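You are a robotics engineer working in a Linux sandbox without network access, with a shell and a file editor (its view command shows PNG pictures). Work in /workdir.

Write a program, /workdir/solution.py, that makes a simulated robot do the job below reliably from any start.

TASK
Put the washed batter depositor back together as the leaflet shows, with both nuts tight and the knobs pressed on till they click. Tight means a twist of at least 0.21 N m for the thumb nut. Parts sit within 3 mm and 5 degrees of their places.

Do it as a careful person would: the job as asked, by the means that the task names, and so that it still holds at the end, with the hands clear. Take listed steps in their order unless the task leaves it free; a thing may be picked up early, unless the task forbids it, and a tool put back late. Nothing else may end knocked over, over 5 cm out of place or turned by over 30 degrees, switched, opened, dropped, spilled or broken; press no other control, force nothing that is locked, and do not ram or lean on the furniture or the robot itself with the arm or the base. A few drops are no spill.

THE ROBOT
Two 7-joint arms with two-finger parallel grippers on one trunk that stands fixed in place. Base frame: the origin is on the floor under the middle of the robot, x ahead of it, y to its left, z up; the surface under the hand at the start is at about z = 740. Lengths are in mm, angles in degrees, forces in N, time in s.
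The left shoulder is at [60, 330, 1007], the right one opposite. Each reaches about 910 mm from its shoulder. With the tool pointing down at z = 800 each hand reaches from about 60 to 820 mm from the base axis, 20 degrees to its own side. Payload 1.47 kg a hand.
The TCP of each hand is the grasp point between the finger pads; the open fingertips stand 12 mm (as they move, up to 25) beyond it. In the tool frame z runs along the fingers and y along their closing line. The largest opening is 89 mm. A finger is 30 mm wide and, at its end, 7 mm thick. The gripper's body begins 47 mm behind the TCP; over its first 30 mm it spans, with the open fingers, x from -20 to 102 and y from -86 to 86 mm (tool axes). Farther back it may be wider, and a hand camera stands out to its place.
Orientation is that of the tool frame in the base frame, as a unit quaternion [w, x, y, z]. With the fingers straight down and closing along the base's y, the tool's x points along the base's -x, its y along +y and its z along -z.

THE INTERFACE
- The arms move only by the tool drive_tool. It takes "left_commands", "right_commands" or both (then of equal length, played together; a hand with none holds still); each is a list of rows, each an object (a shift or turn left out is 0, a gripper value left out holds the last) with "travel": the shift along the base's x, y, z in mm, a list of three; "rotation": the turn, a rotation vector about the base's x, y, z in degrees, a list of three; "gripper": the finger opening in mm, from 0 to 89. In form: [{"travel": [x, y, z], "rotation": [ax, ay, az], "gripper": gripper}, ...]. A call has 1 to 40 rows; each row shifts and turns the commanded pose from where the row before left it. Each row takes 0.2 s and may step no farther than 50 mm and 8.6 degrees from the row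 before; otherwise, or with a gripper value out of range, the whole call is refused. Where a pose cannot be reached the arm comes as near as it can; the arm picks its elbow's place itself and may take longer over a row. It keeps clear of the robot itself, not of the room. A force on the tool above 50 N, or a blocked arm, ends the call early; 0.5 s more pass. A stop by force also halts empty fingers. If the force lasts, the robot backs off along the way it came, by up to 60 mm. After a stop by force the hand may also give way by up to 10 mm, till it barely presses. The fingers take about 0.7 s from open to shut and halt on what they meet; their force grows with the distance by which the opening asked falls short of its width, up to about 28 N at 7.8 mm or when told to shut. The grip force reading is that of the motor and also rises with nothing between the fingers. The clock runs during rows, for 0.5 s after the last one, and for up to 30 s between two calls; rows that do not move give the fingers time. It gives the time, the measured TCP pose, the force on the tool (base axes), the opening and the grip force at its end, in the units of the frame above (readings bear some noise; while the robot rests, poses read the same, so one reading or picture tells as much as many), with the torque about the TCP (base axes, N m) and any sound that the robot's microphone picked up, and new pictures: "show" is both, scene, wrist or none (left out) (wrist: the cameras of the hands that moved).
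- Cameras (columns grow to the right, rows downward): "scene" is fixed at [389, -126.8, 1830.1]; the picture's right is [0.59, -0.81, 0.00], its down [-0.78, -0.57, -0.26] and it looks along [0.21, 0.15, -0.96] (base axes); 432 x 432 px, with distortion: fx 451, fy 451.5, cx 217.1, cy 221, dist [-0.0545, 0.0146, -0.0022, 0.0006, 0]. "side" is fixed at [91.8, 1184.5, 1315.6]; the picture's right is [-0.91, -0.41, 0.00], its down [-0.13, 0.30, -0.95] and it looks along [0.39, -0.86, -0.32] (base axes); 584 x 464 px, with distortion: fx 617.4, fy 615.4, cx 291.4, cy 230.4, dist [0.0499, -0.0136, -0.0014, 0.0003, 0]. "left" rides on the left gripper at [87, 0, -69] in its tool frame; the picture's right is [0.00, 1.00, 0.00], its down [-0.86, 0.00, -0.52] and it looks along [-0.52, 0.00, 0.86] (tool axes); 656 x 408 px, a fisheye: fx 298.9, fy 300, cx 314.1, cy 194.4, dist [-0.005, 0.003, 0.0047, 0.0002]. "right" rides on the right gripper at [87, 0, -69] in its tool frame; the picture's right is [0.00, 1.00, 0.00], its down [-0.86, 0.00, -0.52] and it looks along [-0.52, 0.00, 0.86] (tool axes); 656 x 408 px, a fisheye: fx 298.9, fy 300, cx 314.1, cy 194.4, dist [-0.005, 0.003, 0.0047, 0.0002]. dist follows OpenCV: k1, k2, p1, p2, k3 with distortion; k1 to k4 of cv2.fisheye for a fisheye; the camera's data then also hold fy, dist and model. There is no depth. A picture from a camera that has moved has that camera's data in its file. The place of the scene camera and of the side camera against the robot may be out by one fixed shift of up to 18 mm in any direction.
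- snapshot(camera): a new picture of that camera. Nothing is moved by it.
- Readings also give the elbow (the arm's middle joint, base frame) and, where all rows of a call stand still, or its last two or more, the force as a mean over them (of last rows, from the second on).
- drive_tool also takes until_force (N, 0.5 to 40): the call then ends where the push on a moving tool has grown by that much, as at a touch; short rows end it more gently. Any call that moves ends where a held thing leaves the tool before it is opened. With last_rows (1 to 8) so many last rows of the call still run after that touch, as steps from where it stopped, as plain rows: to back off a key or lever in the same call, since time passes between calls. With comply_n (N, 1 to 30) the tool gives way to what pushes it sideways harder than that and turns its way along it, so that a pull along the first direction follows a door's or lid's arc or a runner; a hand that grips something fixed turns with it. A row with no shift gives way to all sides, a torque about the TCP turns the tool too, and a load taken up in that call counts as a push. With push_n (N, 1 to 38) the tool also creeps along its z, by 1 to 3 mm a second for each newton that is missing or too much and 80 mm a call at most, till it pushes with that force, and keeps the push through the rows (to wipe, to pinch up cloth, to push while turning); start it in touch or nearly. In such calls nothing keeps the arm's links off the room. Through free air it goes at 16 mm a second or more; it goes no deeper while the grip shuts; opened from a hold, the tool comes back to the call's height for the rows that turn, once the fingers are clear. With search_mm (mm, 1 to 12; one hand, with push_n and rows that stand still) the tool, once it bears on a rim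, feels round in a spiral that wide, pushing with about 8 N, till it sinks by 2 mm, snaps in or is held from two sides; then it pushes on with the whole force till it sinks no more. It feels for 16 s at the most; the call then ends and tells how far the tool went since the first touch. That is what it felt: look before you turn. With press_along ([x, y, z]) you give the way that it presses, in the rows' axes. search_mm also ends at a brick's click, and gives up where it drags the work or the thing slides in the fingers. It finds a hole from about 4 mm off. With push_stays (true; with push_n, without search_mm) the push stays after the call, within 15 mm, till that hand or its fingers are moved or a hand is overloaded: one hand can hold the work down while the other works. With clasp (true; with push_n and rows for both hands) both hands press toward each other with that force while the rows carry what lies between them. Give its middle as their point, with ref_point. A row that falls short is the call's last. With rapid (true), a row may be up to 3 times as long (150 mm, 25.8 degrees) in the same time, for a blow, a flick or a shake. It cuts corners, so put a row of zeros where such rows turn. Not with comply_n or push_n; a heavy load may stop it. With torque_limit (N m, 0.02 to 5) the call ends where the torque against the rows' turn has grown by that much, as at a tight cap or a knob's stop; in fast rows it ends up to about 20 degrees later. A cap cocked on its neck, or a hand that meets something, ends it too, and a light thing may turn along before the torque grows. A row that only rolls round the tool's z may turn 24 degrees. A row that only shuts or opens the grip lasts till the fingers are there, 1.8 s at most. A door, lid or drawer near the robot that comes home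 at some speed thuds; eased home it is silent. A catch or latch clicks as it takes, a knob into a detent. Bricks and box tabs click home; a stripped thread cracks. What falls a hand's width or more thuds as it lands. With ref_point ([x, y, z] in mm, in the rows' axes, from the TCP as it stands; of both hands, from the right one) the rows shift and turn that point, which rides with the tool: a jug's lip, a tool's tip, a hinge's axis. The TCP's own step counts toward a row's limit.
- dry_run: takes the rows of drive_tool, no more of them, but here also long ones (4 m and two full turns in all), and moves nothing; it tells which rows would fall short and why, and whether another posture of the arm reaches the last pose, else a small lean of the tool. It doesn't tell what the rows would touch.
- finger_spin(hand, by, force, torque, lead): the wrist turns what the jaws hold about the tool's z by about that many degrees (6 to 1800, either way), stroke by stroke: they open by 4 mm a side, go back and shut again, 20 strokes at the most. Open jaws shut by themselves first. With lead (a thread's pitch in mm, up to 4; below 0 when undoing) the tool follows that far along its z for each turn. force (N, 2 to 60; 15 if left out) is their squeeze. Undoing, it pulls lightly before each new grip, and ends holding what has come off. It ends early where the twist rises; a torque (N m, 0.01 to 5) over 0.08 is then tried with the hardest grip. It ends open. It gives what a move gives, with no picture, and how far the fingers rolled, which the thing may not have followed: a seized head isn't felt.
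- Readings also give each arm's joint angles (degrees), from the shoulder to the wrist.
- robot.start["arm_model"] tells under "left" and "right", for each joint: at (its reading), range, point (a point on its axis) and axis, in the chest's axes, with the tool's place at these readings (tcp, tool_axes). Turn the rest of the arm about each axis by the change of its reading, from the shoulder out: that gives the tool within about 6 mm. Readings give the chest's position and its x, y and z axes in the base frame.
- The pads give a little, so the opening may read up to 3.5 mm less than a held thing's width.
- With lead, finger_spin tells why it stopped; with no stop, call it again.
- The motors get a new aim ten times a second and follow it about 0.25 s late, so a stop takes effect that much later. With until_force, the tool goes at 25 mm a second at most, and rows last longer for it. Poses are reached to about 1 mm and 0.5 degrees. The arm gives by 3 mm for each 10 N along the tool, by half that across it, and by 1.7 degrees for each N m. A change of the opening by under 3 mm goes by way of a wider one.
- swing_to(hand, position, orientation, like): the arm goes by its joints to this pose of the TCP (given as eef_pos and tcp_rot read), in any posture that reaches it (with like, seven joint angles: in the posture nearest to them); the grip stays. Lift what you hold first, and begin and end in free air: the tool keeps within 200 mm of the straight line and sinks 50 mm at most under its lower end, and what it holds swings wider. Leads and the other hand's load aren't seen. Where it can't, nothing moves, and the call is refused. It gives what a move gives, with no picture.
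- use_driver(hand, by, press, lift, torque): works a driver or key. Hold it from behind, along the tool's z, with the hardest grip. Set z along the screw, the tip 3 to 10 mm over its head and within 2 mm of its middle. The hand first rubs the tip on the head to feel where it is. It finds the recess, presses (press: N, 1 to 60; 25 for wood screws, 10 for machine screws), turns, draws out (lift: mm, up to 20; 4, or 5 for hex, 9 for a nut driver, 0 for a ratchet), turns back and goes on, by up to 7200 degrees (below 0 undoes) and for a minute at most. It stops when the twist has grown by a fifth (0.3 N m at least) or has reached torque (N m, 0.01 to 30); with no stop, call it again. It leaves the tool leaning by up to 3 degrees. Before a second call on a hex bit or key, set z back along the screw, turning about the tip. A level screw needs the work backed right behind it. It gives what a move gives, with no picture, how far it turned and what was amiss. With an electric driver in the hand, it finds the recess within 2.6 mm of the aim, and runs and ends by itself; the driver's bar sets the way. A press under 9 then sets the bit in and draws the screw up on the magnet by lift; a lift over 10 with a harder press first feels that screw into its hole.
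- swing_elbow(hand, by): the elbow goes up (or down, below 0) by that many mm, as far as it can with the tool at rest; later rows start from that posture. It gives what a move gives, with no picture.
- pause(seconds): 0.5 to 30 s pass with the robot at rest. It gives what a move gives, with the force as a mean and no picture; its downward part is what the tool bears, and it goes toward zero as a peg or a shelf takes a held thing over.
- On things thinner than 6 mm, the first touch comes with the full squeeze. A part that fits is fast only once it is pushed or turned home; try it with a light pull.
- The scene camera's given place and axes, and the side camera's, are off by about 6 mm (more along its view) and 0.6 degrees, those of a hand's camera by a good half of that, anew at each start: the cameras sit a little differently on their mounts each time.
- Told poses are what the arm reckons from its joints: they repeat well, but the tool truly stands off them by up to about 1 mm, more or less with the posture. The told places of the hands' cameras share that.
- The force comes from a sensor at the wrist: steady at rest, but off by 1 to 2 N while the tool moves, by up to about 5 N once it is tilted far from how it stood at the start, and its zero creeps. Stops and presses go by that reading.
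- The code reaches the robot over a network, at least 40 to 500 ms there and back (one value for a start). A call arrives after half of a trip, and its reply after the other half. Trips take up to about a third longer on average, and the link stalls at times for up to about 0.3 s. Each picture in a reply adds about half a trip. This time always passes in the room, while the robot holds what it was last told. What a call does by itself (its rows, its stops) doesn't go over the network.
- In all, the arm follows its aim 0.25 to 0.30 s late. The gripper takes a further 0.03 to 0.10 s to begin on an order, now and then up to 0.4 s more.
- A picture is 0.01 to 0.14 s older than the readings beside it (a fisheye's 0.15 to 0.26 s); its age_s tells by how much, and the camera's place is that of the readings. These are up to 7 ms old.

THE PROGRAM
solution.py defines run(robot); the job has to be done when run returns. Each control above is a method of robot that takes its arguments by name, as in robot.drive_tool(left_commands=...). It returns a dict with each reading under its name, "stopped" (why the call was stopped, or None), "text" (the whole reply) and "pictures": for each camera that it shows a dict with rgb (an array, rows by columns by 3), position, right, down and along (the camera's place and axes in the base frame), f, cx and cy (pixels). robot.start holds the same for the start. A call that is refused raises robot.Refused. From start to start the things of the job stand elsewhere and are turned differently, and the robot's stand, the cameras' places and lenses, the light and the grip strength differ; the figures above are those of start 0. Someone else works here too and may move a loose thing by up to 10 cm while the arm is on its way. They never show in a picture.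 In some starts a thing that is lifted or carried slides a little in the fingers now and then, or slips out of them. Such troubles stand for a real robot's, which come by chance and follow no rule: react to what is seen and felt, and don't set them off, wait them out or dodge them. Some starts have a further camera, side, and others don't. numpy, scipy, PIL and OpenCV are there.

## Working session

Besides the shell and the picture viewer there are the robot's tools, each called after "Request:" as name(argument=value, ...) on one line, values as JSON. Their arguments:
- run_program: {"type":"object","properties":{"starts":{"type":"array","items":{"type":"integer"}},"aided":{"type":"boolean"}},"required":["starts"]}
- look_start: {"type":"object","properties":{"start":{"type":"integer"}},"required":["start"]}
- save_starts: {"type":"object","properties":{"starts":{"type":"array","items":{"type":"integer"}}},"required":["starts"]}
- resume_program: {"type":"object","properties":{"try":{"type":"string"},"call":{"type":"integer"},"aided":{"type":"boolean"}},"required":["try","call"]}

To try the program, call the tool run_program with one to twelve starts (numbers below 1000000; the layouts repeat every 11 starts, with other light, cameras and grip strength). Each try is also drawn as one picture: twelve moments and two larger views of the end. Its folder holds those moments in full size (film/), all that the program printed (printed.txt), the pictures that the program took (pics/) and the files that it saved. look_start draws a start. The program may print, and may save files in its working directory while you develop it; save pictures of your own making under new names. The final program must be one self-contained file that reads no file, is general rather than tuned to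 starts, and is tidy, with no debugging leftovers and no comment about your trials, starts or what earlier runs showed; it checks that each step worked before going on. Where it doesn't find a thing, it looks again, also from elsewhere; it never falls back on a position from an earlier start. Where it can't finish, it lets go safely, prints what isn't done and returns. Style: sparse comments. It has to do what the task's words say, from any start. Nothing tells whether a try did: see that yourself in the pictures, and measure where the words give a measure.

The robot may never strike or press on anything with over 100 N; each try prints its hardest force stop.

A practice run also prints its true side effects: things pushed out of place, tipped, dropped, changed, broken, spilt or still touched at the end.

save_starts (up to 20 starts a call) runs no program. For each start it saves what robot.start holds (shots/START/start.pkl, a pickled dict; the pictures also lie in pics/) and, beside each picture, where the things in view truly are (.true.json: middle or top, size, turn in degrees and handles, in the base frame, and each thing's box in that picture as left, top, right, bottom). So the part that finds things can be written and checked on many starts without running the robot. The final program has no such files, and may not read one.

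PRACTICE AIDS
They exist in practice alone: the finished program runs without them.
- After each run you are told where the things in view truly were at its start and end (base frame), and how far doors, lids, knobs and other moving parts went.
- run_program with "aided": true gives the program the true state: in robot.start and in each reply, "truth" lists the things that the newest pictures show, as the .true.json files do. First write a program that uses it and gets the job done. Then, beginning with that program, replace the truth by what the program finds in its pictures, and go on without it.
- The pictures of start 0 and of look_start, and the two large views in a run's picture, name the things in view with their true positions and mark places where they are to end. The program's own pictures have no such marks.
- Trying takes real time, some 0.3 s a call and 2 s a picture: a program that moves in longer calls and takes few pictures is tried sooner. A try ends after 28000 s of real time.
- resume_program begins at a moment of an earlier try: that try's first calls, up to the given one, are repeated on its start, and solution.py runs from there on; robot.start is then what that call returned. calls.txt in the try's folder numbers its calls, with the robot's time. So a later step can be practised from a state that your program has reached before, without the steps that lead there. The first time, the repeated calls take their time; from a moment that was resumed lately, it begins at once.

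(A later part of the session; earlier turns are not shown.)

```bash
cd /workdir && cat src/a_geom.py src/b_vision.py
```

```text
"""Puts the batter depositor together with two arms and their wrist cameras."""
from collections import namedtuple
from copy import copy

import cv2
import numpy as np
from scipy.optimize import linear_sum_assignment
from scipy.spatial.transform import Rotation

UP = np.array([0.0, 0.0, 1.0])
TABLE = 740.0
ZONE = (240.0, 960.0, -720.0, 780.0)


class Trouble(Exception):
    """A move, a grip or a check did not go as it should."""


# ---------------------------------------------------------------- geometry

def unit(v):
    return v / (np.linalg.norm(v, axis=-1, keepdims=True) + 1e-12)


def wrap(angle):
    return (angle + 180.0) % 360.0 - 180.0


def pose(at=(0, 0, 0), turn=np.eye(3)):
    T = np.eye(4)
    T[:3, :3], T[:3, 3] = turn, at
    return T


def spin(vector):
    return Rotation.from_rotvec(vector, degrees=True).as_matrix()


def turn_of(R):
    return Rotation.from_matrix(R).as_rotvec(degrees=True)


def apply(T, points):
    return np.asarray(points) @ T[:3, :3].T + T[:3, 3]


def raised(T, by):
    return pose(UP * by) @ T


def lean_of(T):
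    return np.degrees(np.arccos(np.clip(T[2, 2], -1, 1)))


def yaw_of(T):
    return np.degrees(np.arctan2(T[1, 0], T[0, 0]))


def tool_axes(psi, tilt):
    """Fingers down, the camera toward the bearing psi, the fingers leaning that way by tilt."""
    u = np.array([np.cos(np.radians(psi)), np.sin(np.radians(psi)), 0.0])
    c, s = np.cos(np.radians(tilt)), np.sin(np.radians(tilt))
    return np.column_stack([u * c + UP * s, [u[1], -u[0], 0.0], u * s - UP * c])


def tool_angles(T):
    return (np.degrees(np.arctan2(T[0, 1], -T[1, 1])), np.degrees(np.arctan2(T[2, 0], -T[2, 2])))


def circle(r, z, x=0.0, y=0.0, n=40):
    a = np.arange(n) * 2 * np.pi / n
    return np.column_stack([x + r * np.cos(a), y + r * np.sin(a), np.full(n, float(z))])


def lathe(*profile, y=0.0):
    return np.vstack([circle(r, z, 0.0, y) for r, z in profile])


def block(xs, ys, zs):
    return np.array([[x, y, z] for x in xs for y in ys for z in zs], float)


def slab(width, length, *zs):
    return block((-width / 2, width / 2), (-length / 2, length / 2), zs)


class Shape:
    """Convex solids that show, from the bottom up; round marks on and under them; solids that hardly show."""

    def __init__(self, colour, solids, marks=(), faint=(), face=None, under=()):
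        self.colour, self.solids, self.bulk, self.face = colour, solids, solids + list(faint), face or self
        self.marks = [(*mark, 1) for mark in marks] + [(*mark, -1) for mark in under]
        self.points, self.all_points = np.vstack(solids), np.vstack(self.bulk)
        self.middle = (self.points.min(0) + self.points.max(0)) / 2
        self.radius = np.hypot(*self.points[:, :2].T).max()
        self.height = self.all_points[:, 2].max()

    def resting(self, level, lean=0.0, bearing=0.0):
        """Its pose on a level surface, with its middle over the origin."""
        R = spin(UP * bearing) @ spin([0, lean, 0])
        return pose([*-(R @ self.middle)[:2], level - (self.all_points @ R[2]).min()], R)

    def outline(self, T, eye, count=70):
        """Points of the edges seen from the eye, with their outward normals."""
        eye = apply(np.linalg.inv(T), eye)
        w = unit(self.middle - eye)
        u = unit(np.cross(w, [0.6, 0.8, 0.01]))
        basis = np.column_stack([u, np.cross(w, u), w])

        def flat(points):
            q = (points - eye) @ basis
            return q[:, :2] / np.maximum(q[:, 2:], 1.0)

        def hull(points):
            return points[cv2.convexHull(np.float32(flat(points) * 100), returnPoints=False).ravel()]

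        loops = [hull(s) for s in self.solids]
        edges = [(i, loop, 1) for i, loop in enumerate(loops)]
        edges += [(i, hull(mark), -1) for i, mark, facing in self.marks if facing * unit(eye - mark.mean(0))[2] > 0.15]
        sides = [np.roll(loop, -1, 0) - loop for _, loop, _ in edges]
        lengths = [np.linalg.norm(s, axis=1) for s in sides]
        step = sum(n.sum() for n in lengths) / count
        points, normals = [], []
        for (i, loop, sign), side, length in zip(edges, sides, lengths):
            ends = np.cumsum(length)
            n = max(10, int(ends[-1] / step))
            s = (np.arange(n) + 0.5) * ends[-1] / n
            k = np.searchsorted(ends, s)
            p = loop[k] + side[k] * (1 - (ends[k] - s) / length[k])[:, None]
            normal = unit(np.cross(side[k], p - eye)) * sign
            probe, seen = flat(p + normal), np.ones(n, bool)
            for j, other in enumerate(loops):
                if (i - j) * w[2] > 0 or (j != i and self.colour and sign > 0):
                    a = flat(other)
                    d, q = np.roll(a, -1, 0) - a, probe[:, None] - a
                    seen &= (d[:, 0] * q[..., 1] - d[:, 1] * q[..., 0]).min(1) < 0
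            points.append(p[seen])
            normals.append(normal[seen])
        return apply(T, np.vstack(points)), np.vstack(normals) @ T[:3, :3].T


PITCH, STUD = 62.0, 122.0
SHELF, POST_TOP, STUD_TOP = 66.0, 125.0, 149.0
SLOTS = (-PITCH, 0.0, PITCH)
POSTS = [lathe((7.5, 6), (7.5, POST_TOP), y=y) for y in (-STUD, STUD)]
STUDS = [lathe((4, POST_TOP), (4, STUD_TOP), y=y) for y in (-STUD, STUD)]
FRAME_TOPS = [slab(90.1, 300.2, 6.9), slab(60.4, 276.3, SHELF)]
FRAME = Shape('metal', FRAME_TOPS)
FRAME_EDGES = Shape(None, FRAME_TOPS + POSTS + STUDS,
                    [(1, circle(15.4, SHELF, 0, y)) for y in SLOTS]
                    + [(0, circle(3.6, 8.5, x, y)) for x in (-36, 36) for y in (-142, 142)])
RING = lathe((17.8, 0), (18.4, 0.6), (18.4, 5.2), (17.6, 6))
KNOB = lathe((12, 0.4), (12, 17.3), (8, 21))
SHAFT = lathe((7.5, 16), (7.5, 85))
ROD_END = [lathe((4, 85), (4, 104.3)), circle(2.8, 104.8)]
PLATE_HOLES = [(0, circle(19.65, 8, 0, y)) for y in SLOTS]
STUD_HOLES = [(0, circle(4.6, 8, 0, y)) for y in (-STUD, STUD)]
SHAPES = {
    'nozzle': Shape('teal', [lathe((5, 0), (15, 20), (15, 28)), lathe((22.9, 28), (22.9, 42.8), (21, 44))],
                    face=Shape(None, [lathe((23.2, 27.8), (23.2, 43.5), (20.8, 44))],
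                               [(0, circle(19.6, 41.6)), (0, circle(7.8, 30.4))])),
    'ring': Shape('red', [RING], face=Shape(None, [RING], [(0, circle(7.8, 5.9))])),
    'barrel': Shape('white', [lathe((23, 45), (23, 50))], faint=[lathe((19, 0), (19, 64))],
                    face=Shape(None, [lathe((23.2, 43.7), (23.2, 50))])),
    'plate': Shape('metal', [slab(54, 276, 8.0)], PLATE_HOLES, [slab(54, 276, 0.0)],
                   Shape(None, [slab(54, 276, 0.0, 8.0)], PLATE_HOLES + STUD_HOLES)),
    'nut': Shape('yellow', [lathe((8, 0), (8, 6)), lathe((13.6, 6.5), (13.6, 18))],
                 face=Shape(None, [circle(13.6, 17.9)], [(0, circle(4, 17.9))])),
    'piston': Shape('white', [lathe((15.5, 13), (15.5, 16)), SHAFT],
                    faint=[lathe((15.5, 0), (15.5, 13)), lathe((4, 85), (4, 105))],
                    face=Shape(None, [lathe((15.4, 13.8), (15.4, 16.3)), SHAFT] + ROD_END)),
    'bar': Shape('dark', [slab(24, 160, 0.0, 8.0)],
                 face=Shape(None, [slab(24, 160, 0.0, 8.0)], [(0, circle(4.5, 8, 0, y)) for y in SLOTS])),
    'knob': Shape('red', [KNOB], face=Shape(None, [KNOB])),
}

# the edges by which a part is known from any side
ALL_ROUND = {
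    'barrel': Shape(None, [lathe((19, 0), (19, 43)), lathe((23.2, 43.7), (23.2, 50))]),
    'nut': Shape(None, [lathe((8, 0), (8, 6)), lathe((13.7, 6.2), (13.7, 17.9))],
                 marks=[(1, circle(4, 17.9)), (1, circle(13.6, 17.9))],
                 under=[(0, circle(4, 0)), (0, circle(8, 0)), (1, circle(13.6, 6.2))]),
    'knob': Shape(None, [KNOB], [(0, circle(8, 21))], under=[(0, circle(4, 0)), (0, circle(12, 0))]),
}
IN_PLACE = {'ring': Shape(None, [circle(7.8, 5.9)]),
            'piston': Shape(None, [lathe((7.5, 66), (7.5, 85))] + ROD_END)}

# width, grip: the part's width and height where it is gripped; floor: what the fingers stay above; depth: most pad
# beyond the grip; tilt: most lean of the tool when fitting; seat: the part's height on the frame; entry: length of
# the fit; slots: its places along the frame; leans: how it may lie once it has fallen
Spec = namedtuple('Spec', 'width grip floor depth tilt seat entry slots leans')
SPECS = {
    'nozzle': Spec(46, 38.0, 28, 8, 62, 38.0, 28, SLOTS, (59, 180)),
    'ring': Spec(37, 4.5, 0, 3, 13, 69.0, 13, SLOTS, ()),
    'barrel': Spec(38, 58.0, 50, 7, 36, 75.0, 7, SLOTS, (85, 180)),
    'plate': Spec(54, 4.0, -9, 7, 36, 125.0, 24, (0.0,), ()),
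    'nut': Spec(28, 12.0, 3, 7, 0, 133.0, 16, (-STUD, STUD), (49, 90, 180)),
    'piston': Spec(15, 78.0, 65, 11, 42, 75.0, 64, SLOTS, (96,)),
    'bar': Spec(24, 4.0, -9, 7, 36, 160.0, 20, (0.0,), ()),
    'knob': Spec(24, 12.0, 1, 9, 36, 168.0, 12, SLOTS, (90, 180)),
}
FALLEN_GRIPS = {'nozzle': (46, 36.0), 'barrel': (46, 47.0), 'nut': (28, 12.0), 'piston': (15, 72.0), 'knob': (24, 10.0)}
# where along a lying part the fingers may catch hold of it, and how far past its axis they then reach
CATCHES = {'nozzle': ((30, 6),), 'barrel': ((32, 7), (14, 7), (50, 7)), 'nut': ((10, 6),), 'knob': ((10, 6),),
           'piston': ((8, -9), (8, 6), (50, 5), (85, 4))}
FLAT, FASTENERS = ('plate', 'bar'), ('nut', 'knob')
# points at which a part shows its own colour from above
BARE = {'nozzle': circle(13, 31), 'ring': circle(11, 6), 'barrel': circle(21.3, 50), 'nut': circle(8.5, 18),
        'knob': circle(5, 21), 'piston': block([0], [0], np.arange(70, 100, 2)),
        'plate': block((-18, 0, 18), (-105, -92, -31, 31, 92, 105), [8]),
        'bar': block((-7, 0, 7), (-73, -45, -18, 18, 45, 73), [8])}
REST_TOP = 16.0


# ---------------------------------------------------------------- the gripper

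CAMERA_MOUNT = pose((86.7, -0.1, -69.56), np.array([[0, -0.8558, -0.5173], [1, 0, 0], [0, -0.5173, 0.8558]]))


def fingertip(width):
    """How far the fingertips stand beyond the TCP at this opening."""
    return np.sqrt(55.0 ** 2 - (35.465 - (88.8 - width) / 2) ** 2) - 30.0


def gripper_boxes(width):
    """The fingers' boxes and the body's boxes in the tool frame, as (x, y, z) ranges."""
    y, z = width / 2, fingertip(width)
    finger = [((-15.3, 15.3), (y, y + 7.5), (z - 38, z)),
              ((-9, 9), (y + 7, y + 14.5), (z - 38, z - 9)),
              ((-15, 15), (y, y + 22), (z - 50, z - 36)),
              ((-15, 15), (y + 8, min(y + 51, 87)), (-66, z - 47))]
    fingers = finger + [(xs, (-ys[1], -ys[0]), zs) for xs, ys, zs in finger]
    body = [((-24, 27), (-50, 50), (-100, -49)), ((-38, 38), (-52, 52), (-150, -100)),
            ((-61, -30), (-17, 17), (-122, -82)), ((72, 111), (-15, 15), (-96, -56)),
            ((30, 80), (-9, 9), (-130, -78)), ((-46, 46), (-54, 54), (-290, -150))]
    return fingers, body


def skin(box, step):
    """Points spread over the faces of a box."""
    ticks = [np.linspace(a, b, int(np.ceil((b - a) / step)) + 1) for a, b in box]
    points = np.stack(np.meshgrid(*ticks), -1).reshape(-1, 3)
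    return points[(np.isclose(points, points.min(0)) | np.isclose(points, points.max(0))).any(1)]


FINGER_LINES = [((-15.2, 0.4, -33), (-15.2, 0.4, -5), (0, -1, 0), 12),
                ((-11, 0.4, -0.7), (11, 0.4, -0.7), (0, -1, 0), 12),
                ((15.0, 3, -1.3), (15.0, 6, -1.3), (0, 0, 1), 4),
                ((15.45, 7.3, -2), (15.45, 7.3, -9), (0, 1, 0), 5),
                ((7.5, 14.3, -15), (7.5, 14.3, -27), (0, 1, 0), 7)]


def finger_edges(width):
    """The fingers' edges that the hand's own camera sees, with their outward normals."""
    tip = np.array([0, width / 2 - 0.004 * (88.8 - width), fingertip(width)])
    points, normals = [], []
    for mirror in (np.array([1, 1, 1.0]), np.array([1, -1, 1.0])):
        for a, b, out, n in FINGER_LINES:
            p = (np.linspace(a, b, n) + tip) * mirror
            normal = unit(np.cross(p[-1] - p[0], p - CAMERA_MOUNT[:3, 3]))
            points.append(p)
            normals.append(normal * np.sign(normal @ (out * mirror))[:, None])
    return np.vstack(points), np.vstack(normals)


def hold(kind, width, height, tilt, limits):
    """The tool's pose in a part's frame for a grip at this tilt, with as much pad on the part as the limits allow.

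    Each limit is the tool's tilt over a surface and the grip's height above that surface."""
    side, depth = np.meshgrid(np.arange(-14, 14.1, 0.5), np.arange(0.5, SPECS[kind].depth + 0.1, 0.5))
    worth = np.minimum(15.3 - abs(side), 10) * depth - 0.01 * abs(side)
    for angle, room in limits:
        t = np.radians(angle)
        worth *= 15.3 * abs(np.sin(t)) + side * np.sin(t) + depth * np.cos(t) < room - 1.49
    if not worth.any():
        return None
    R, k = tool_axes(90 if kind in FLAT else 0, tilt), worth.argmax()
    return pose(UP * height - R @ [side.flat[k], 0, fingertip(width) - depth.flat[k]], R)


# ---------------------------------------------------------------- seeing

def ramp(value, low, high):
    return np.clip((value - low) / (high - low), 0, 1)


def sample(image, uv, how=cv2.INTER_LINEAR):
    flat = np.float32(uv).reshape(-1, 1, 2)
    out = [cv2.remap(image, flat[i:i + 30000], None, how) for i in range(0, len(flat), 30000)]
    return np.concatenate(out).reshape(uv.shape[:-1] + image.shape[2:])


class View:
    """One picture of a hand's camera, with its colours sorted."""

    def __init__(self, picture, width, fix=np.eye(4)):
        u, _, vt = np.linalg.svd(np.column_stack([picture[k] for k in ('right', 'down', 'along')]))
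        self.told = pose(picture['position'], u @ vt)
        self.tool = self.told @ np.linalg.inv(CAMERA_MOUNT)
        self.focal = np.array([picture['f'], picture.get('fy', picture['f'])])
        self.centre = np.array([picture['cx'], picture['cy']])
        self.dist, self.width, self.plain = picture['dist'], width, None
        self.mount(fix)
        self.sort_colours(picture['rgb'])
        self.mask_hand()

    def mount(self, fix):
        self.camera = self.told @ fix
        self.eye = self.camera[:3, 3]

    def project(self, points):
        q = (points - self.eye) @ self.camera[:3, :3]
        r = np.hypot(q[..., 0], q[..., 1]) + 1e-9
        t = np.minimum(np.arctan2(r, q[..., 2]), 1.5)
        k, t2 = self.dist, t * t
        bent = t * (1 + t2 * (k[0] + t2 * (k[1] + t2 * (k[2] + t2 * k[3]))))
        return q[..., :2] * (bent / r)[..., None] * self.focal + self.centre

    def rays(self):
        """The directions, near enough, in which every second pixel looks."""
        q = (np.dstack(np.indices(self.clear.shape)[::-1, ::2, ::2]) + 0.5 - self.centre) / self.focal
        t = np.linalg.norm(q, axis=2, keepdims=True)
        return np.dstack([unit(q) * np.sin(t), np.cos(t)]) @ self.camera[:3, :3].T

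    def pixel(self, point):
        """The size in mm of a pixel at this point."""
        return np.linalg.norm(point - self.eye) / self.focal[0]

    def sort_colours(self, rgb):
        image = cv2.GaussianBlur(np.float32(rgb), (0, 0), 0.7)
        few = image[::4, ::4].reshape(-1, 3)
        blue = few[(few[:, 2] > 1.25 * few[:, 0]) & (few[:, 2] > 1.08 * few[:, 1]) & (few[:, 2] > 25)]
        mat = np.median(blue, 0) if len(blue) > 200 else np.array([80.0, 105.0, 135.0])
        self.image = np.float32(image / mat * [0.6, 0.78, 1.0])
        r, g, b = np.moveaxis(self.image + 0.02, 2, 0)
        red = ramp(1 - g / r, 0.3, 0.5) * ramp(1 - b / r, 0.2, 0.4) * ramp(r, 0.2, 0.3)
        yellow = ramp(1 - b / g, 0.3, 0.5) * ramp(r / g, 0.9, 1.05) * (1 - red) * ramp(r, 0.15, 0.25)
        teal = ramp(1 - r / g, 0.3, 0.48) * ramp(g / b, 0.78, 0.88) * ramp(g, 0.08, 0.13)
        grey = ramp(r / b, 0.7, 0.9) * (1 - red) * (1 - yellow)
        maps = dict(red=red, yellow=yellow, teal=teal, white=grey * ramp(r, 0.55, 0.9), metal=grey * ramp(r, 0.5, 0.75),
                    dark=ramp(r, 0.5, 0.3) * ramp(r / b, 0.65, 0.85) * (1 - red),
                    mat=ramp(r / b, 0.86, 0.76) * ramp(g / b, 0.95, 0.88) * (1 - teal) * ramp(b, 0.2, 0.3))
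        self.maps = {name: np.uint8(share * 255) for name, share in maps.items()}

    def mask_hand(self):
        rows, cols = np.indices(self.image.shape[:2])
        clear = np.uint8(np.hypot(cols - self.centre[0], rows - self.centre[1]) < 1.04 * self.focal[0])
        clear[:3], clear[-3:] = 0, 0
        fingers, body = gripper_boxes(self.width)
        for box in fingers + body[:1]:
            outline = cv2.convexHull(np.int32(self.project(apply(self.tool, skin(box, 12)))))
            cv2.fillConvexPoly(clear, outline, 0)
        self.clear = cv2.erode(clear, np.ones((5, 5), np.uint8))

    def shows(self, points):
        return sample(self.clear, self.project(points)) > 0

    def has(self, colour, points):
        uv = self.project(points)
        return sample(self.maps[colour], uv) / 255 * sample(self.clear, uv)

    def edges(self, points, normals, reach, colour=None):
        """Pixels and normals of the points, how far out the nearest edges lie, and which were found."""
        uv = self.project(points)
        along = unit(self.project(points + 0.1 * np.cross(normals, unit(points - self.eye))) - uv)
        n = np.column_stack([along[:, 1], -along[:, 0]])
        n *= np.sign(((self.project(points + 0.1 * normals) - uv) * n).sum(1))[:, None]
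        s = np.arange(-np.ceil(reach) - 2, np.ceil(reach) + 2.1, 0.5)
        at = (uv[:, None, None] + s[:, None, None] * n[:, None, None]
              + np.arange(-1, 2)[:, None] * along[:, None, None])
        profile = sample(self.image, at, cv2.INTER_CUBIC).mean(2)
        change = np.linalg.norm(profile[:, 5:-3] - profile[:, 3:-5], axis=2)
        if colour:
            share = sample(self.maps[colour], at).mean(2) / 255
            change = np.sqrt(change) * np.maximum(share[:, 1:-7] - share[:, 7:-1], 0)
        peak = np.ones(change.shape, bool)
        peak[:, 1:] &= change[:, 1:] >= change[:, :-1]
        peak[:, :-1] &= change[:, :-1] >= change[:, 1:]
        k = np.argmax(change * peak * np.exp(-0.5 * (s[4:-4] / reach) ** 2), axis=1)
        each = np.arange(len(k))
        window = profile[each[:, None], k[:, None] + np.arange(9)]
        step = window[:, 0] - window[:, -1]
        mix = ((window - window[:, -1:]) * step[:, None]).sum(2) / ((step ** 2).sum(1)[:, None] + 1e-9)
        off = s[k] + 0.5 * (np.clip(mix, 0, 1).sum(1) - 0.5)
        found = (change[each, k] > (0.08 if colour else 0.04)) & (np.linalg.norm(step, axis=1) > 0.08)
        return uv, n, off, found


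SLIDE = np.eye(6)[:2]
SLIDE_AND_TURN = np.eye(6)[[0, 1, 5]]
FREE = np.eye(6)[:5]


def fit(shape, T, views, moves=SLIDE, reaches=(4, 2, 1, 0.7), stiff=0.02):
    """Moves the pose till the outline lies on the pictures' edges. Gives it and the share that does."""
    total, match = np.zeros(len(moves)), 0.0
    for reach in reaches:
        middle = apply(T, shape.middle)
        rows, offs, seen = [], [], 0
        for view in views:
            points, normals = shape.outline(T, view.eye, 90 + int(shape.radius))
            shown = view.shows(points)
            seen += max(shown.sum(), 0.5 * len(points))
            if shown.sum() < 8:
                continue
            points, normals, size = points[shown], normals[shown], view.pixel(middle)
            uv, n, off, found = view.edges(points, normals, max(1.5, reach / size), shape.colour)
            speed = moves[:, None, :3] + np.cross(np.radians(moves[:, None, 3:]), points - middle)
            slope = ((view.project(points + 0.05 * speed) - uv) * n).sum(2).T / 0.05
            scale = max(0.6, reach / size / 3)
            rows.append(slope[found] / scale)
            offs.append(off[found] / scale)
        if not rows:
            return T, 0.0
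        A, off, x = np.vstack(rows), np.concatenate(offs), np.zeros(len(moves))
        for _ in range(5):
            # blur makes a coloured thing look a little smaller
            b = off - (np.clip(np.median(off - A @ x), -1.7, 0) if shape.colour and len(off) else 0)
            w = 1 / (1 + (b - A @ x) ** 2)
            x = np.linalg.solve((A.T * w) @ A + np.eye(len(x)) * stiff, (A.T * w) @ b - stiff * total)
        total += x
        twist = x @ moves
        T = pose(middle + twist[:3], spin(twist[3:])) @ pose(-middle) @ T
        match = (abs(b - A @ x) < 1.3).sum() / seen
    return T, match


def search(view, shape, rest, zone, least=0.4):
    """Places where the shape, lying as in the pose rest, shows in its colour: (score, pose), best first."""
    hits, tile = [], 60.0
    ticks = np.arange(-tile / 2, tile / 2, 2.5 if shape.radius < 50 else 4.0)
    grid = block(ticks, ticks, [0.0])
    probes = apply(rest, shape.middle + 0.8 * (shape.points[::7] - shape.middle))
    tiles = block(np.arange(zone[0], zone[1], tile) + tile / 2, np.arange(zone[2], zone[3], tile) + tile / 2, [0.0])
    coarse = block(ticks[1::4], ticks[1::4], [0.0])
    worth = view.has(shape.colour, tiles[:, None, None] + coarse[:, None] + probes).mean(2).max(1) > 0.25
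    for centre in tiles[worth]:
        size = view.pixel(centre + rest[:3, 3])
        if size > 0.09 * shape.radius + 0.7:
            continue
        points, normals = shape.outline(pose(centre) @ rest, view.eye, 36 + int(shape.radius / 3))
        margin = max(1.8 + shape.radius / 60, 1.4 * size)
        inner, outer = points - margin * normals, points + margin * normals
        near = grid[view.has(shape.colour, grid[:, None] + inner[::5]).mean(1) > 0.75 * least]
        if len(near):
            weight = np.exp(8 * (normals @ normals.T - 1)).sum(1) ** -0.7
            shown = view.shows(near[:, None] + inner) & view.shows(near[:, None] + outer)
            edge = view.has(shape.colour, near[:, None] + inner) * (1 - view.has(shape.colour, near[:, None] + outer))
            score = (edge * shown) @ weight / np.maximum(shown @ weight, 0.7 * weight.sum())
            hits += [(s, centre + p) for s, p in zip(score, near) if s > least]
    best = []
    for s, p in sorted(hits, key=lambda hit: -hit[0]):
        if all(np.linalg.norm(p - q) > 15 for _, q in best):
            best.append((s, p))
    return [(s, pose(p) @ rest) for s, p in best]


def shaded_like(kind, view, uv):
    """Which pixels have the shade of the pale plate or of the dark bar."""
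    return (sample(view.maps['mat'], uv) < 128) & ((sample(view.image, uv)[..., 0] < 0.62) == (kind == 'bar'))


def search_flat(view, kind, level, barred):
    """Likely poses of a flat part that lies at this level, from the edges in a straightened picture."""
    def total(maps, points):
        cells = np.rint(points[:, :2] / 2).astype(int) + 80
        return sum(m[i:i + len(ticks), j:j + len(ticks)] for m, (i, j) in zip(maps, cells))

    shape, ticks = SHAPES[kind], np.arange(-330, 330, 2.0)
    plane = block(ticks, ticks, [0.0]).reshape(len(ticks), -1, 3) + [*view.eye[:2], level + shape.height]
    uv = view.project(plane)
    top = cv2.GaussianBlur(sample(view.image, uv), (0, 0), 0.8)
    usable = cv2.erode(sample(view.clear, uv) * ~barred(plane), np.ones((5, 5), np.uint8))
    gx, gy = np.gradient(top, axis=(0, 1))
    slopes = [np.linalg.norm(gx * np.cos(a) + gy * np.sin(a), axis=2) for a in np.arange(12) * np.pi / 12]
    edges = [np.uint16(40 * ramp(slopes[k] - 2 * slopes[k - 6], 0.004, 0.025)) * usable for k in range(12)]
    edges = [np.pad(cv2.dilate(edge, np.ones((2, 2))), 80) for edge in edges]
    body, hits = np.pad(np.uint8(shaded_like(kind, view, uv) | (usable == 0)), 80), []
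    for yaw in range(0, 180, 3):
        T = pose(turn=spin(UP * yaw))
        points, normals = shape.face.outline(T, UP * 1e4, 70)
        ways = np.rint(np.arctan2(normals[:, 1], normals[:, 0]) * 12 / np.pi).astype(int) % 12
        inside = apply(T, BARE[kind])
        score = total([edges[k] for k in ways], points) * (total([body] * len(inside), inside) > 0.6 * len(inside))
        k = np.unravel_index(score.argmax(), score.shape)
        hits.append((score[k] / 40 / len(points), pose(plane[k] - UP * shape.height) @ T))
    best = []
    for score, T in sorted(hits, key=lambda hit: -hit[0]):
        if score > 0.3 and all(np.linalg.norm((T - other)[:3, 3]) > 12 for other in best):
            best.append(T)
    return best[:4]


def mount_fix(x):
    return pose(x[:3], spin(x[3:6]))


def camera_shift(finger_views):
    """A first guess of the camera's place on the hand, from where the dark fingers show."""
    shifts = block(np.arange(-7.5, 7.6, 0.75), np.arange(-7.5, 7.6, 0.75), np.arange(-18, 18.1, 1.0))
    score = np.zeros(len(shifts))
    for view in finger_views:
        view.mount(np.eye(4))
        points, normals = finger_edges(view.width)
        points, normals = apply(view.tool, points[::2]), normals[::2] @ view.tool[:3, :3].T
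        moved = points - (shifts @ view.told[:3, :3].T)[:, None]
        inner, outer = (sample(view.maps['mat'], view.project(moved + d * normals)) / 255 for d in (-0.8, 0.8))
        score += (outer * (1 - inner)).sum(1)
    return shifts[np.argmax(score)]


def calibrate(frame, frame_views, finger_views):
    """How the camera sits on the hand and where the frame stands for this arm, and the share of edges that agree."""
    def placed(x):
        return pose(frame[:3, 3] + x[7:10], spin(UP * x[10]) @ frame[:3, :3])

    def sightings(x, reach, finger_reach):
        found = []
        for view in finger_views:
            view.mount(mount_fix(x))
            points, normals = finger_edges(view.width)
            points, normals = apply(view.tool, points), normals @ view.tool[:3, :3].T
            uv, n, off, ok = view.edges(points, normals, finger_reach)
            found.append((view, None, points[ok], (uv + off[:, None] * n)[ok], n[ok]))
        for i, view in enumerate(frame_views if reach else ()):
            view.mount(mount_fix(x))
            T = pose(x[11 + 3 * i:14 + 3 * i]) @ placed(x)
            points, normals = FRAME_EDGES.outline(T, view.eye, 420)
            uv, n, off, ok = view.edges(points, normals, reach)
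            local = apply(np.linalg.inv(T), points)
            ok &= view.shows(points) & (np.hypot(local[:, 0], abs(local[:, 1]) - STUD) > 9)
            found.append((view, i, local[ok], (uv + off[:, None] * n)[ok], n[ok]))
        return found

    def errors(x, found):
        out, fix, T = [], mount_fix(x), placed(x)
        for view, i, points, uv, n in found:
            view.mount(fix)
            points = points if i is None else apply(T, points) + x[11 + 3 * i:14 + 3 * i]
            out.append(((view.project(points) - uv) * n).sum(1) + (x[6] if i is None else 0))
        return np.concatenate(out)

    x = np.zeros(11 + 3 * len(frame_views))
    x[:3] = camera_shift(finger_views)
    for reach, finger_reach in ((0, 4), (10, 4), (6, 4), (4, 3), (3, 3), (2, 2), (2, 2)):
        found, soft = sightings(x, reach, finger_reach), max(0.4, (reach or finger_reach) / 5)
        prior = np.r_[[0.02] * 3, [0.2 if reach else 100] * 3, 2, 0.01, 0.01, 5, 0.01, [3] * (len(x) - 11)]

        e, step = errors(x, found), np.zeros(len(x))
        A = np.column_stack([(errors(x + d, found) - e) / 0.01 for d in np.eye(len(x)) * 0.01])
        for _ in range(12):
            w = 1 / (1 + ((e + A @ step) / soft) ** 2)
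            step = -np.linalg.solve((A.T * w) @ A + np.diag(prior ** 2), (A.T * w) @ e + prior ** 2 * x)
        x = x + step
    agree = np.mean(abs(errors(x, found)) < 0.7)
    for view in frame_views + finger_views:
        view.mount(mount_fix(x))
        view.mask_hand()
    return mount_fix(x), placed(x), agree
```

```bash
cd /workdir && cat src/c_arm.py; cat src/z_run.py
```

```text
# ---------------------------------------------------------------- moving

REACH = 645.5  # of the wrist from the shoulder
LEAN_GAIN = 4.0  # the reach gained by leaning the tool by a degree
STRAIGHT = 24.0  # the elbow's reading with the arm stretched out
REST_JOINTS = (0, -10, 0, 110, 0, 85, 0)


class Arm:
    """One arm: its kinematics, its moves and its camera."""

    def __init__(self, job, side):
        self.job, self.robot, self.side = job, job.robot, side
        self.sign = 1 if side == 'left' else -1
        model, chest = job.robot.start['arm_model'][side], np.array(job.robot.start['chest position'])
        self.zero, self.limits = np.array(model['at']), np.array(model['range'])
        self.pivots, self.axes = np.array(model['point']) + chest, unit(np.array(model['axis']))
        self.home = pose(np.array(model['tcp']) + chest, np.array(model['tool_axes']).T)
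        self.shoulder = self.pivots[0]
        self.rest = pose((480, self.sign * 330, 1060), tool_axes(0, 0))
        self.fix, self.frame, self.opening, self.clicked = np.eye(4), None, 89.0, False
        self.elbow_limit = self.sign * self.reading('elbow')[1]

    def reading(self, name):
        return np.array(self.job.last[f'{self.side}_{name}'], float)

    @property
    def other(self):
        return self.job.arms[self.sign < 0]

    @property
    def parked(self):
        return self.job.busy is not self

    @property
    def tool(self):
        return pose(self.reading('eef_pos'), Rotation.from_quat(np.roll(self.reading('tcp_rot'), -1)).as_matrix())

    @property
    def width(self):
        return float(self.reading('width'))

    @property
    def roll(self):
        """The wrist's roll, counterclockwise as seen from behind the tool."""
        return self.sign * self.reading('joint angles')[6]

    def forward(self, joints):
        T, pivots, axes = np.eye(4), [], []
        for pivot, axis, R in zip(self.pivots, self.axes, spin(self.axes * (joints - self.zero)[:, None])):
            pivots.append(apply(T, pivot))
            axes.append(T[:3, :3] @ axis)
            T = T @ pose(pivot - R @ pivot, R)
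        return T @ self.home, np.array(pivots), np.array(axes)

    def solve(self, joints, goal, swivel=0.0):
        """The joints nearest to these for a pose, the elbow swung by swivel, and the joints' places."""
        for i in range(5):
            T, pivots, axes = self.forward(joints)
            miss = np.r_[(goal - T)[:3, 3] / 1000, np.radians(turn_of(goal[:3, :3] @ T[:3, :3].T))]
            if i and np.linalg.norm(miss) < 5e-4:
                return joints, pivots
            J = np.vstack([np.cross(axes, (T[:3, 3] - pivots) / 1000).T, axes.T])
            joints = joints + np.degrees(J.T @ np.linalg.solve(J @ J.T + 1e-5 * np.eye(6), miss))
            if swivel and not i:
                null = np.linalg.svd(J)[2][-1]
                moved = self.swivel(self.forward(joints + null)[1]) - self.swivel(self.forward(joints)[1])
                joints = joints + null * np.clip(swivel / moved, -12, 12)
        return None, None

    def swivel(self, pivots):
        """How far the elbow is swung from its highest place toward the robot's middle."""
        line, elbow = unit(pivots[5] - pivots[0]), pivots[3] - pivots[0]
        up = unit(UP - line[2] * line)
        return -self.sign * np.degrees(np.arctan2(elbow @ np.cross(up, line), elbow @ up))

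    def reaches(self, tools):
        """For an array of tool poses: the wrist's distance, its bearing and the places of wrist and elbow."""
        z = tools[..., :3, 2]
        flange = tools[..., :3, 3] - 247 * z - self.shoulder
        wrist = flange - 76 * unit(flange - (flange * z).sum(-1, keepdims=True) * z)
        far, line = np.linalg.norm(wrist, axis=-1), unit(wrist)
        along = np.clip((far ** 2 + 298 ** 2 - 351 ** 2) / (2 * far), -298, 298)[..., None]
        elbow = line * along + unit(UP - line[..., 2:] * line) * np.sqrt(298 ** 2 - along ** 2)
        return far, np.degrees(np.arctan2(flange[..., 1], flange[..., 0])), wrist + self.shoulder, elbow + self.shoulder

    def facing(self, at, tilt=0.0):
        """The tool's pose at a point with the camera turned away from the shoulder."""
        x, y, _ = at - self.shoulder
        return pose(at, tool_axes(np.degrees(np.arctan2(y, x)), tilt))

    def drawn_in(self, T):
        """The pose; if it is out of reach, leaned by up to a degree and then moved toward the shoulder."""
        beyond, inward = self.reaches(T)[0] - REACH, unit((self.shoulder - T[:3, 3]) * [1, 1, 0])
        if beyond <= 0:
            return T
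        T = pose(T[:3, 3], spin(np.cross(UP, inward) * min(beyond / LEAN_GAIN, 1)) @ T[:3, :3])
        return pose(inward * 1.1 * max(self.reaches(T)[0] - REACH, 0)) @ T

    def sweep(self, keys, step=40.0):
        """Tool poses, one for each row, from the first key through the others."""
        poses, roll = [], self.roll
        for a, b in zip(keys, keys[1:]):
            ends = []
            for T, guess in ((a, roll), (b, 0.0)):
                psi, tilt = tool_angles(T)
                near = self.reaches(T)[1] + guess
                ends.append(np.r_[T[:3, 3], near + wrap(psi - near), tilt, turn_of(tool_axes(psi, tilt).T @ T[:3, :3])])
            change, roll = ends[1] - ends[0], ends[1][3] - self.reaches(b)[1]
            size = max(np.linalg.norm(change[:3]) / step, (np.hypot(*change[3:5]) + np.linalg.norm(change[5:])) / 8)
            pace = np.minimum(1, np.minimum(np.arange(int(size) + 2), np.arange(int(size) + 2)[::-1]) + 0.5)
            for u in np.cumsum(pace) / pace.sum():
                x = ends[0] + change * u
                poses.append(self.drawn_in(pose(x[:3], tool_axes(x[3], x[4]) @ spin(x[5:]))))
            poses.append(poses[-1])
        return poses

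    def can(self, poses):
        """Whether the joints allow these poses one after the other, with the elbow kept up."""
        joints = self.reading('joint angles')
        pivots = self.forward(joints)[1]
        for T in poses:
            joints, pivots = self.solve(joints, T, np.clip(10 - self.swivel(pivots), -8, 8) * (abs(joints[1]) > 22))
            if joints is None or self.strained(joints):
                return False
        return True

    def order(self, control, **arguments):
        """Works one of the robot's controls. Tells why it stopped early, if it did."""
        try:
            self.job.last = control(**arguments)
        except self.robot.Refused as refusal:
            raise Trouble(f'a move was refused: {refusal}')
        return self.job.last['stopped']

    def drive(self, rows, **options):
        stopped = self.order(self.robot.drive_tool, **{self.side + '_commands': rows}, **options)
        self.clicked |= any(word in self.job.last['text'] for word in ('snap', 'click'))
        if self.job.load and 'left the tool' in (stopped or ''):
            raise Trouble('it slipped from the fingers')
        return stopped

    def run(self, poses, **options):
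        """Plays poses as rows from where the tool stands. Tells why it stopped early, if it did."""
        chain = [self.tool] + list(poses)
        rows = [dict(travel=(b - a)[:3, 3].tolist(), rotation=turn_of(b[:3, :3] @ a[:3, :3].T).tolist())
                for a, b in zip(chain, chain[1:])]
        for i in range(0, len(rows), 40):
            if self.drive(rows[i:i + 40], **options):
                return self.job.last['stopped']

    def shift(self, by, step=25.0, **options):
        n = int(np.ceil(np.linalg.norm(by) / step + 1e-6))
        for i in range(0, n, 40):
            if self.drive([dict(travel=(np.array(by) / n).tolist())] * min(40, n - i), **options):
                return self.job.last['stopped']

    def turn(self, by, step, **options):
        """Rolls the tool clockwise about its own axis."""
        return self.drive([dict(rotation=(step * self.tool[:3, 2]).tolist())] * int(by / step), **options)

    def rise(self, by, step=15.0, **options):
        poses = [self.drawn_in(raised(self.tool, h)) for h in np.linspace(0, by, 2 + int(abs(by) / step))[1:]]
        return self.run(poses[:max(self.playable(self.reading('joint angles'), poses), 1)], **options)

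    def settle(self, goal, within=0.3):
        """Nudges the tool till it reads as the goal."""
        force = self.reading('wrist_force')
        for i in range(9):
            T, slack = self.tool, within + 0.06 * i
            shift, turn = (goal - T)[:3, 3], turn_of(goal[:3, :3] @ T[:3, :3].T)
            if np.linalg.norm(shift * [1, 1, 0.4]) < slack and np.linalg.norm(turn) < 0.7 * slack:
                return
            if np.linalg.norm(shift) > 15 or np.linalg.norm(turn) > 5:
                raise Trouble('the arm fell short')
            stopped = self.drive([dict(travel=shift.tolist(), rotation=turn.tolist()), {}])
            if stopped or np.linalg.norm(self.reading('wrist_force') - force) > 8:
                raise Trouble('the hand met something')

    def grip(self, opening):
        self.opening = float(np.clip(opening, 0, 89))
        self.drive([dict(gripper=self.opening)])

    def look(self):
        self.drive([{}, {}], show='wrist')
        return View(self.job.last['pictures'][self.side], self.width, self.fix)

    def swing_to(self, joints):
        """Takes the posture nearest to these joints, with the tool ending where it stands. Tells whether it could."""
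        try:
            self.order(self.robot.swing_to, hand=self.side, position=self.reading('eef_pos').tolist(),
                       orientation=self.reading('tcp_rot').tolist(), like=list(map(float, joints)))
        except Trouble:
            return False
        return True

    def strained(self, joints):
        return (abs(joints - self.limits.mean(1)) > np.ptp(self.limits, axis=1) / 2 - 3).any()

    def wound(self, joints, T):
        """How far the shoulder is turned from the wrist's bearing. Turned far, it throws the elbow sideways."""
        return joints[0] + self.sign * self.reaches(T)[1]

    def playable(self, joints, poses, grace=np.inf):
        """How many of the poses can be taken in turn before the elbow goes too far out or, after some grace, astray."""
        limit = max(self.elbow_limit + 6, self.sign * self.forward(joints)[1][3, 1] + 1)
        for n, T in enumerate(poses):
            joints, pivots = self.solve(joints, T)
            if joints is None or self.strained(joints) or self.sign * pivots[3, 1] > limit:
                return n
            if n >= grace and (not -30 < self.swivel(pivots) < 50 or abs(self.wound(joints, T)) > 65):
                return n
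        return len(poses)

    def discomfort(self, joints):
        T, pivots, _ = self.forward(joints)
        return (abs(self.swivel(pivots) - 10) / 20 + max(abs(self.wound(joints, T)) - 25, 0) / 20
                + max(self.sign * pivots[3, 1] - self.elbow_limit + 8, 0) / 10 + 3 * (joints[3] < STRAIGHT))

    def postures(self):
        """Joints that leave the tool where it is, with the elbow in various places."""
        now = self.reading('joint angles')
        goal = self.forward(now)[0]
        seeds, wound = [now], self.wound(now, goal)
        if abs(wound) > 60:
            seeds.append(np.r_[now[0] - wound, now[1] * np.cos(np.radians(wound)), wrap(now[2] + wound), now[3:]])
        if now[3] < STRAIGHT + 8:
            seeds.append(np.r_[now[:2], 0, STRAIGHT + 18, wrap(now[4] + now[2]), now[5:]])
        for seed in seeds:
            for swivel in (-6, 6):
                joints = seed
                for _ in range(8):
                    joints = self.solve(joints, goal, swivel)[0]
                    if joints is None or self.strained(joints):
                        break
                    yield joints

    def repose(self, ahead):
        """Swings, clear of things, to the posture that best suits the poses ahead. Tells whether it did."""
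        def cost(joints):
            n = self.playable(joints, ahead[:16], 2)
            return self.discomfort(joints) + 3 * (1 - n / len(ahead[:16])) + 3 * (n == 0)

        now, clear = self.reading('joint angles'), self.job.clearance(self)
        best, least = None, cost(now) - 0.15
        for joints in sorted(self.postures(), key=self.discomfort):
            tools, pivots, _ = map(np.array, zip(*map(self.forward, np.linspace(now, joints, 9))))
            stray, out = np.linalg.norm((tools - tools[0])[:, :3, 3], axis=1).max(), self.sign * pivots[:, 3, 1]
            if self.discomfort(joints) + stray / 40 < least and out.max() < max(self.elbow_limit + 12, out[0] + 1):
                price = cost(joints) + stray / 40
                if price < least and (stray < 1.5 or stray < (25 if self.job.load else 120) and clear(tools)):
                    best, least = joints, price
        return best is not None and self.swing_to(best)

    def follow(self, poses, grace=2):
        """Plays poses as rows, and stops on the way to change the posture where the elbow would stray."""
        swings = 0
        while len(poses):
            n = self.playable(self.reading('joint angles'), poses, grace)
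            if n and self.run(poses[:n]):
                raise Trouble(self.job.last['stopped'])
            poses, swings = poses[n:], 0 if n else swings + 1
            if len(poses) and (swings > 6 or not self.repose(poses) and swings):
                raise Trouble('the arm cannot go that way')

    def glide(self, goal, step=40.0):
        if np.abs(self.tool - goal).max() > 1.5 or np.abs(self.tool - goal)[:3, :3].max() > 0.03:
            self.follow(self.sweep([self.tool, goal], step), np.inf)


def run(robot):
    job = Job(robot)
    try:
        job.survey()
        job.assemble()
        print('The depositor is put together.')
    except Trouble as trouble:
        print(f'Not finished, as {trouble}. Not fitted: {job.left_undone()}.')
    job.persist(job.withdraw)
```

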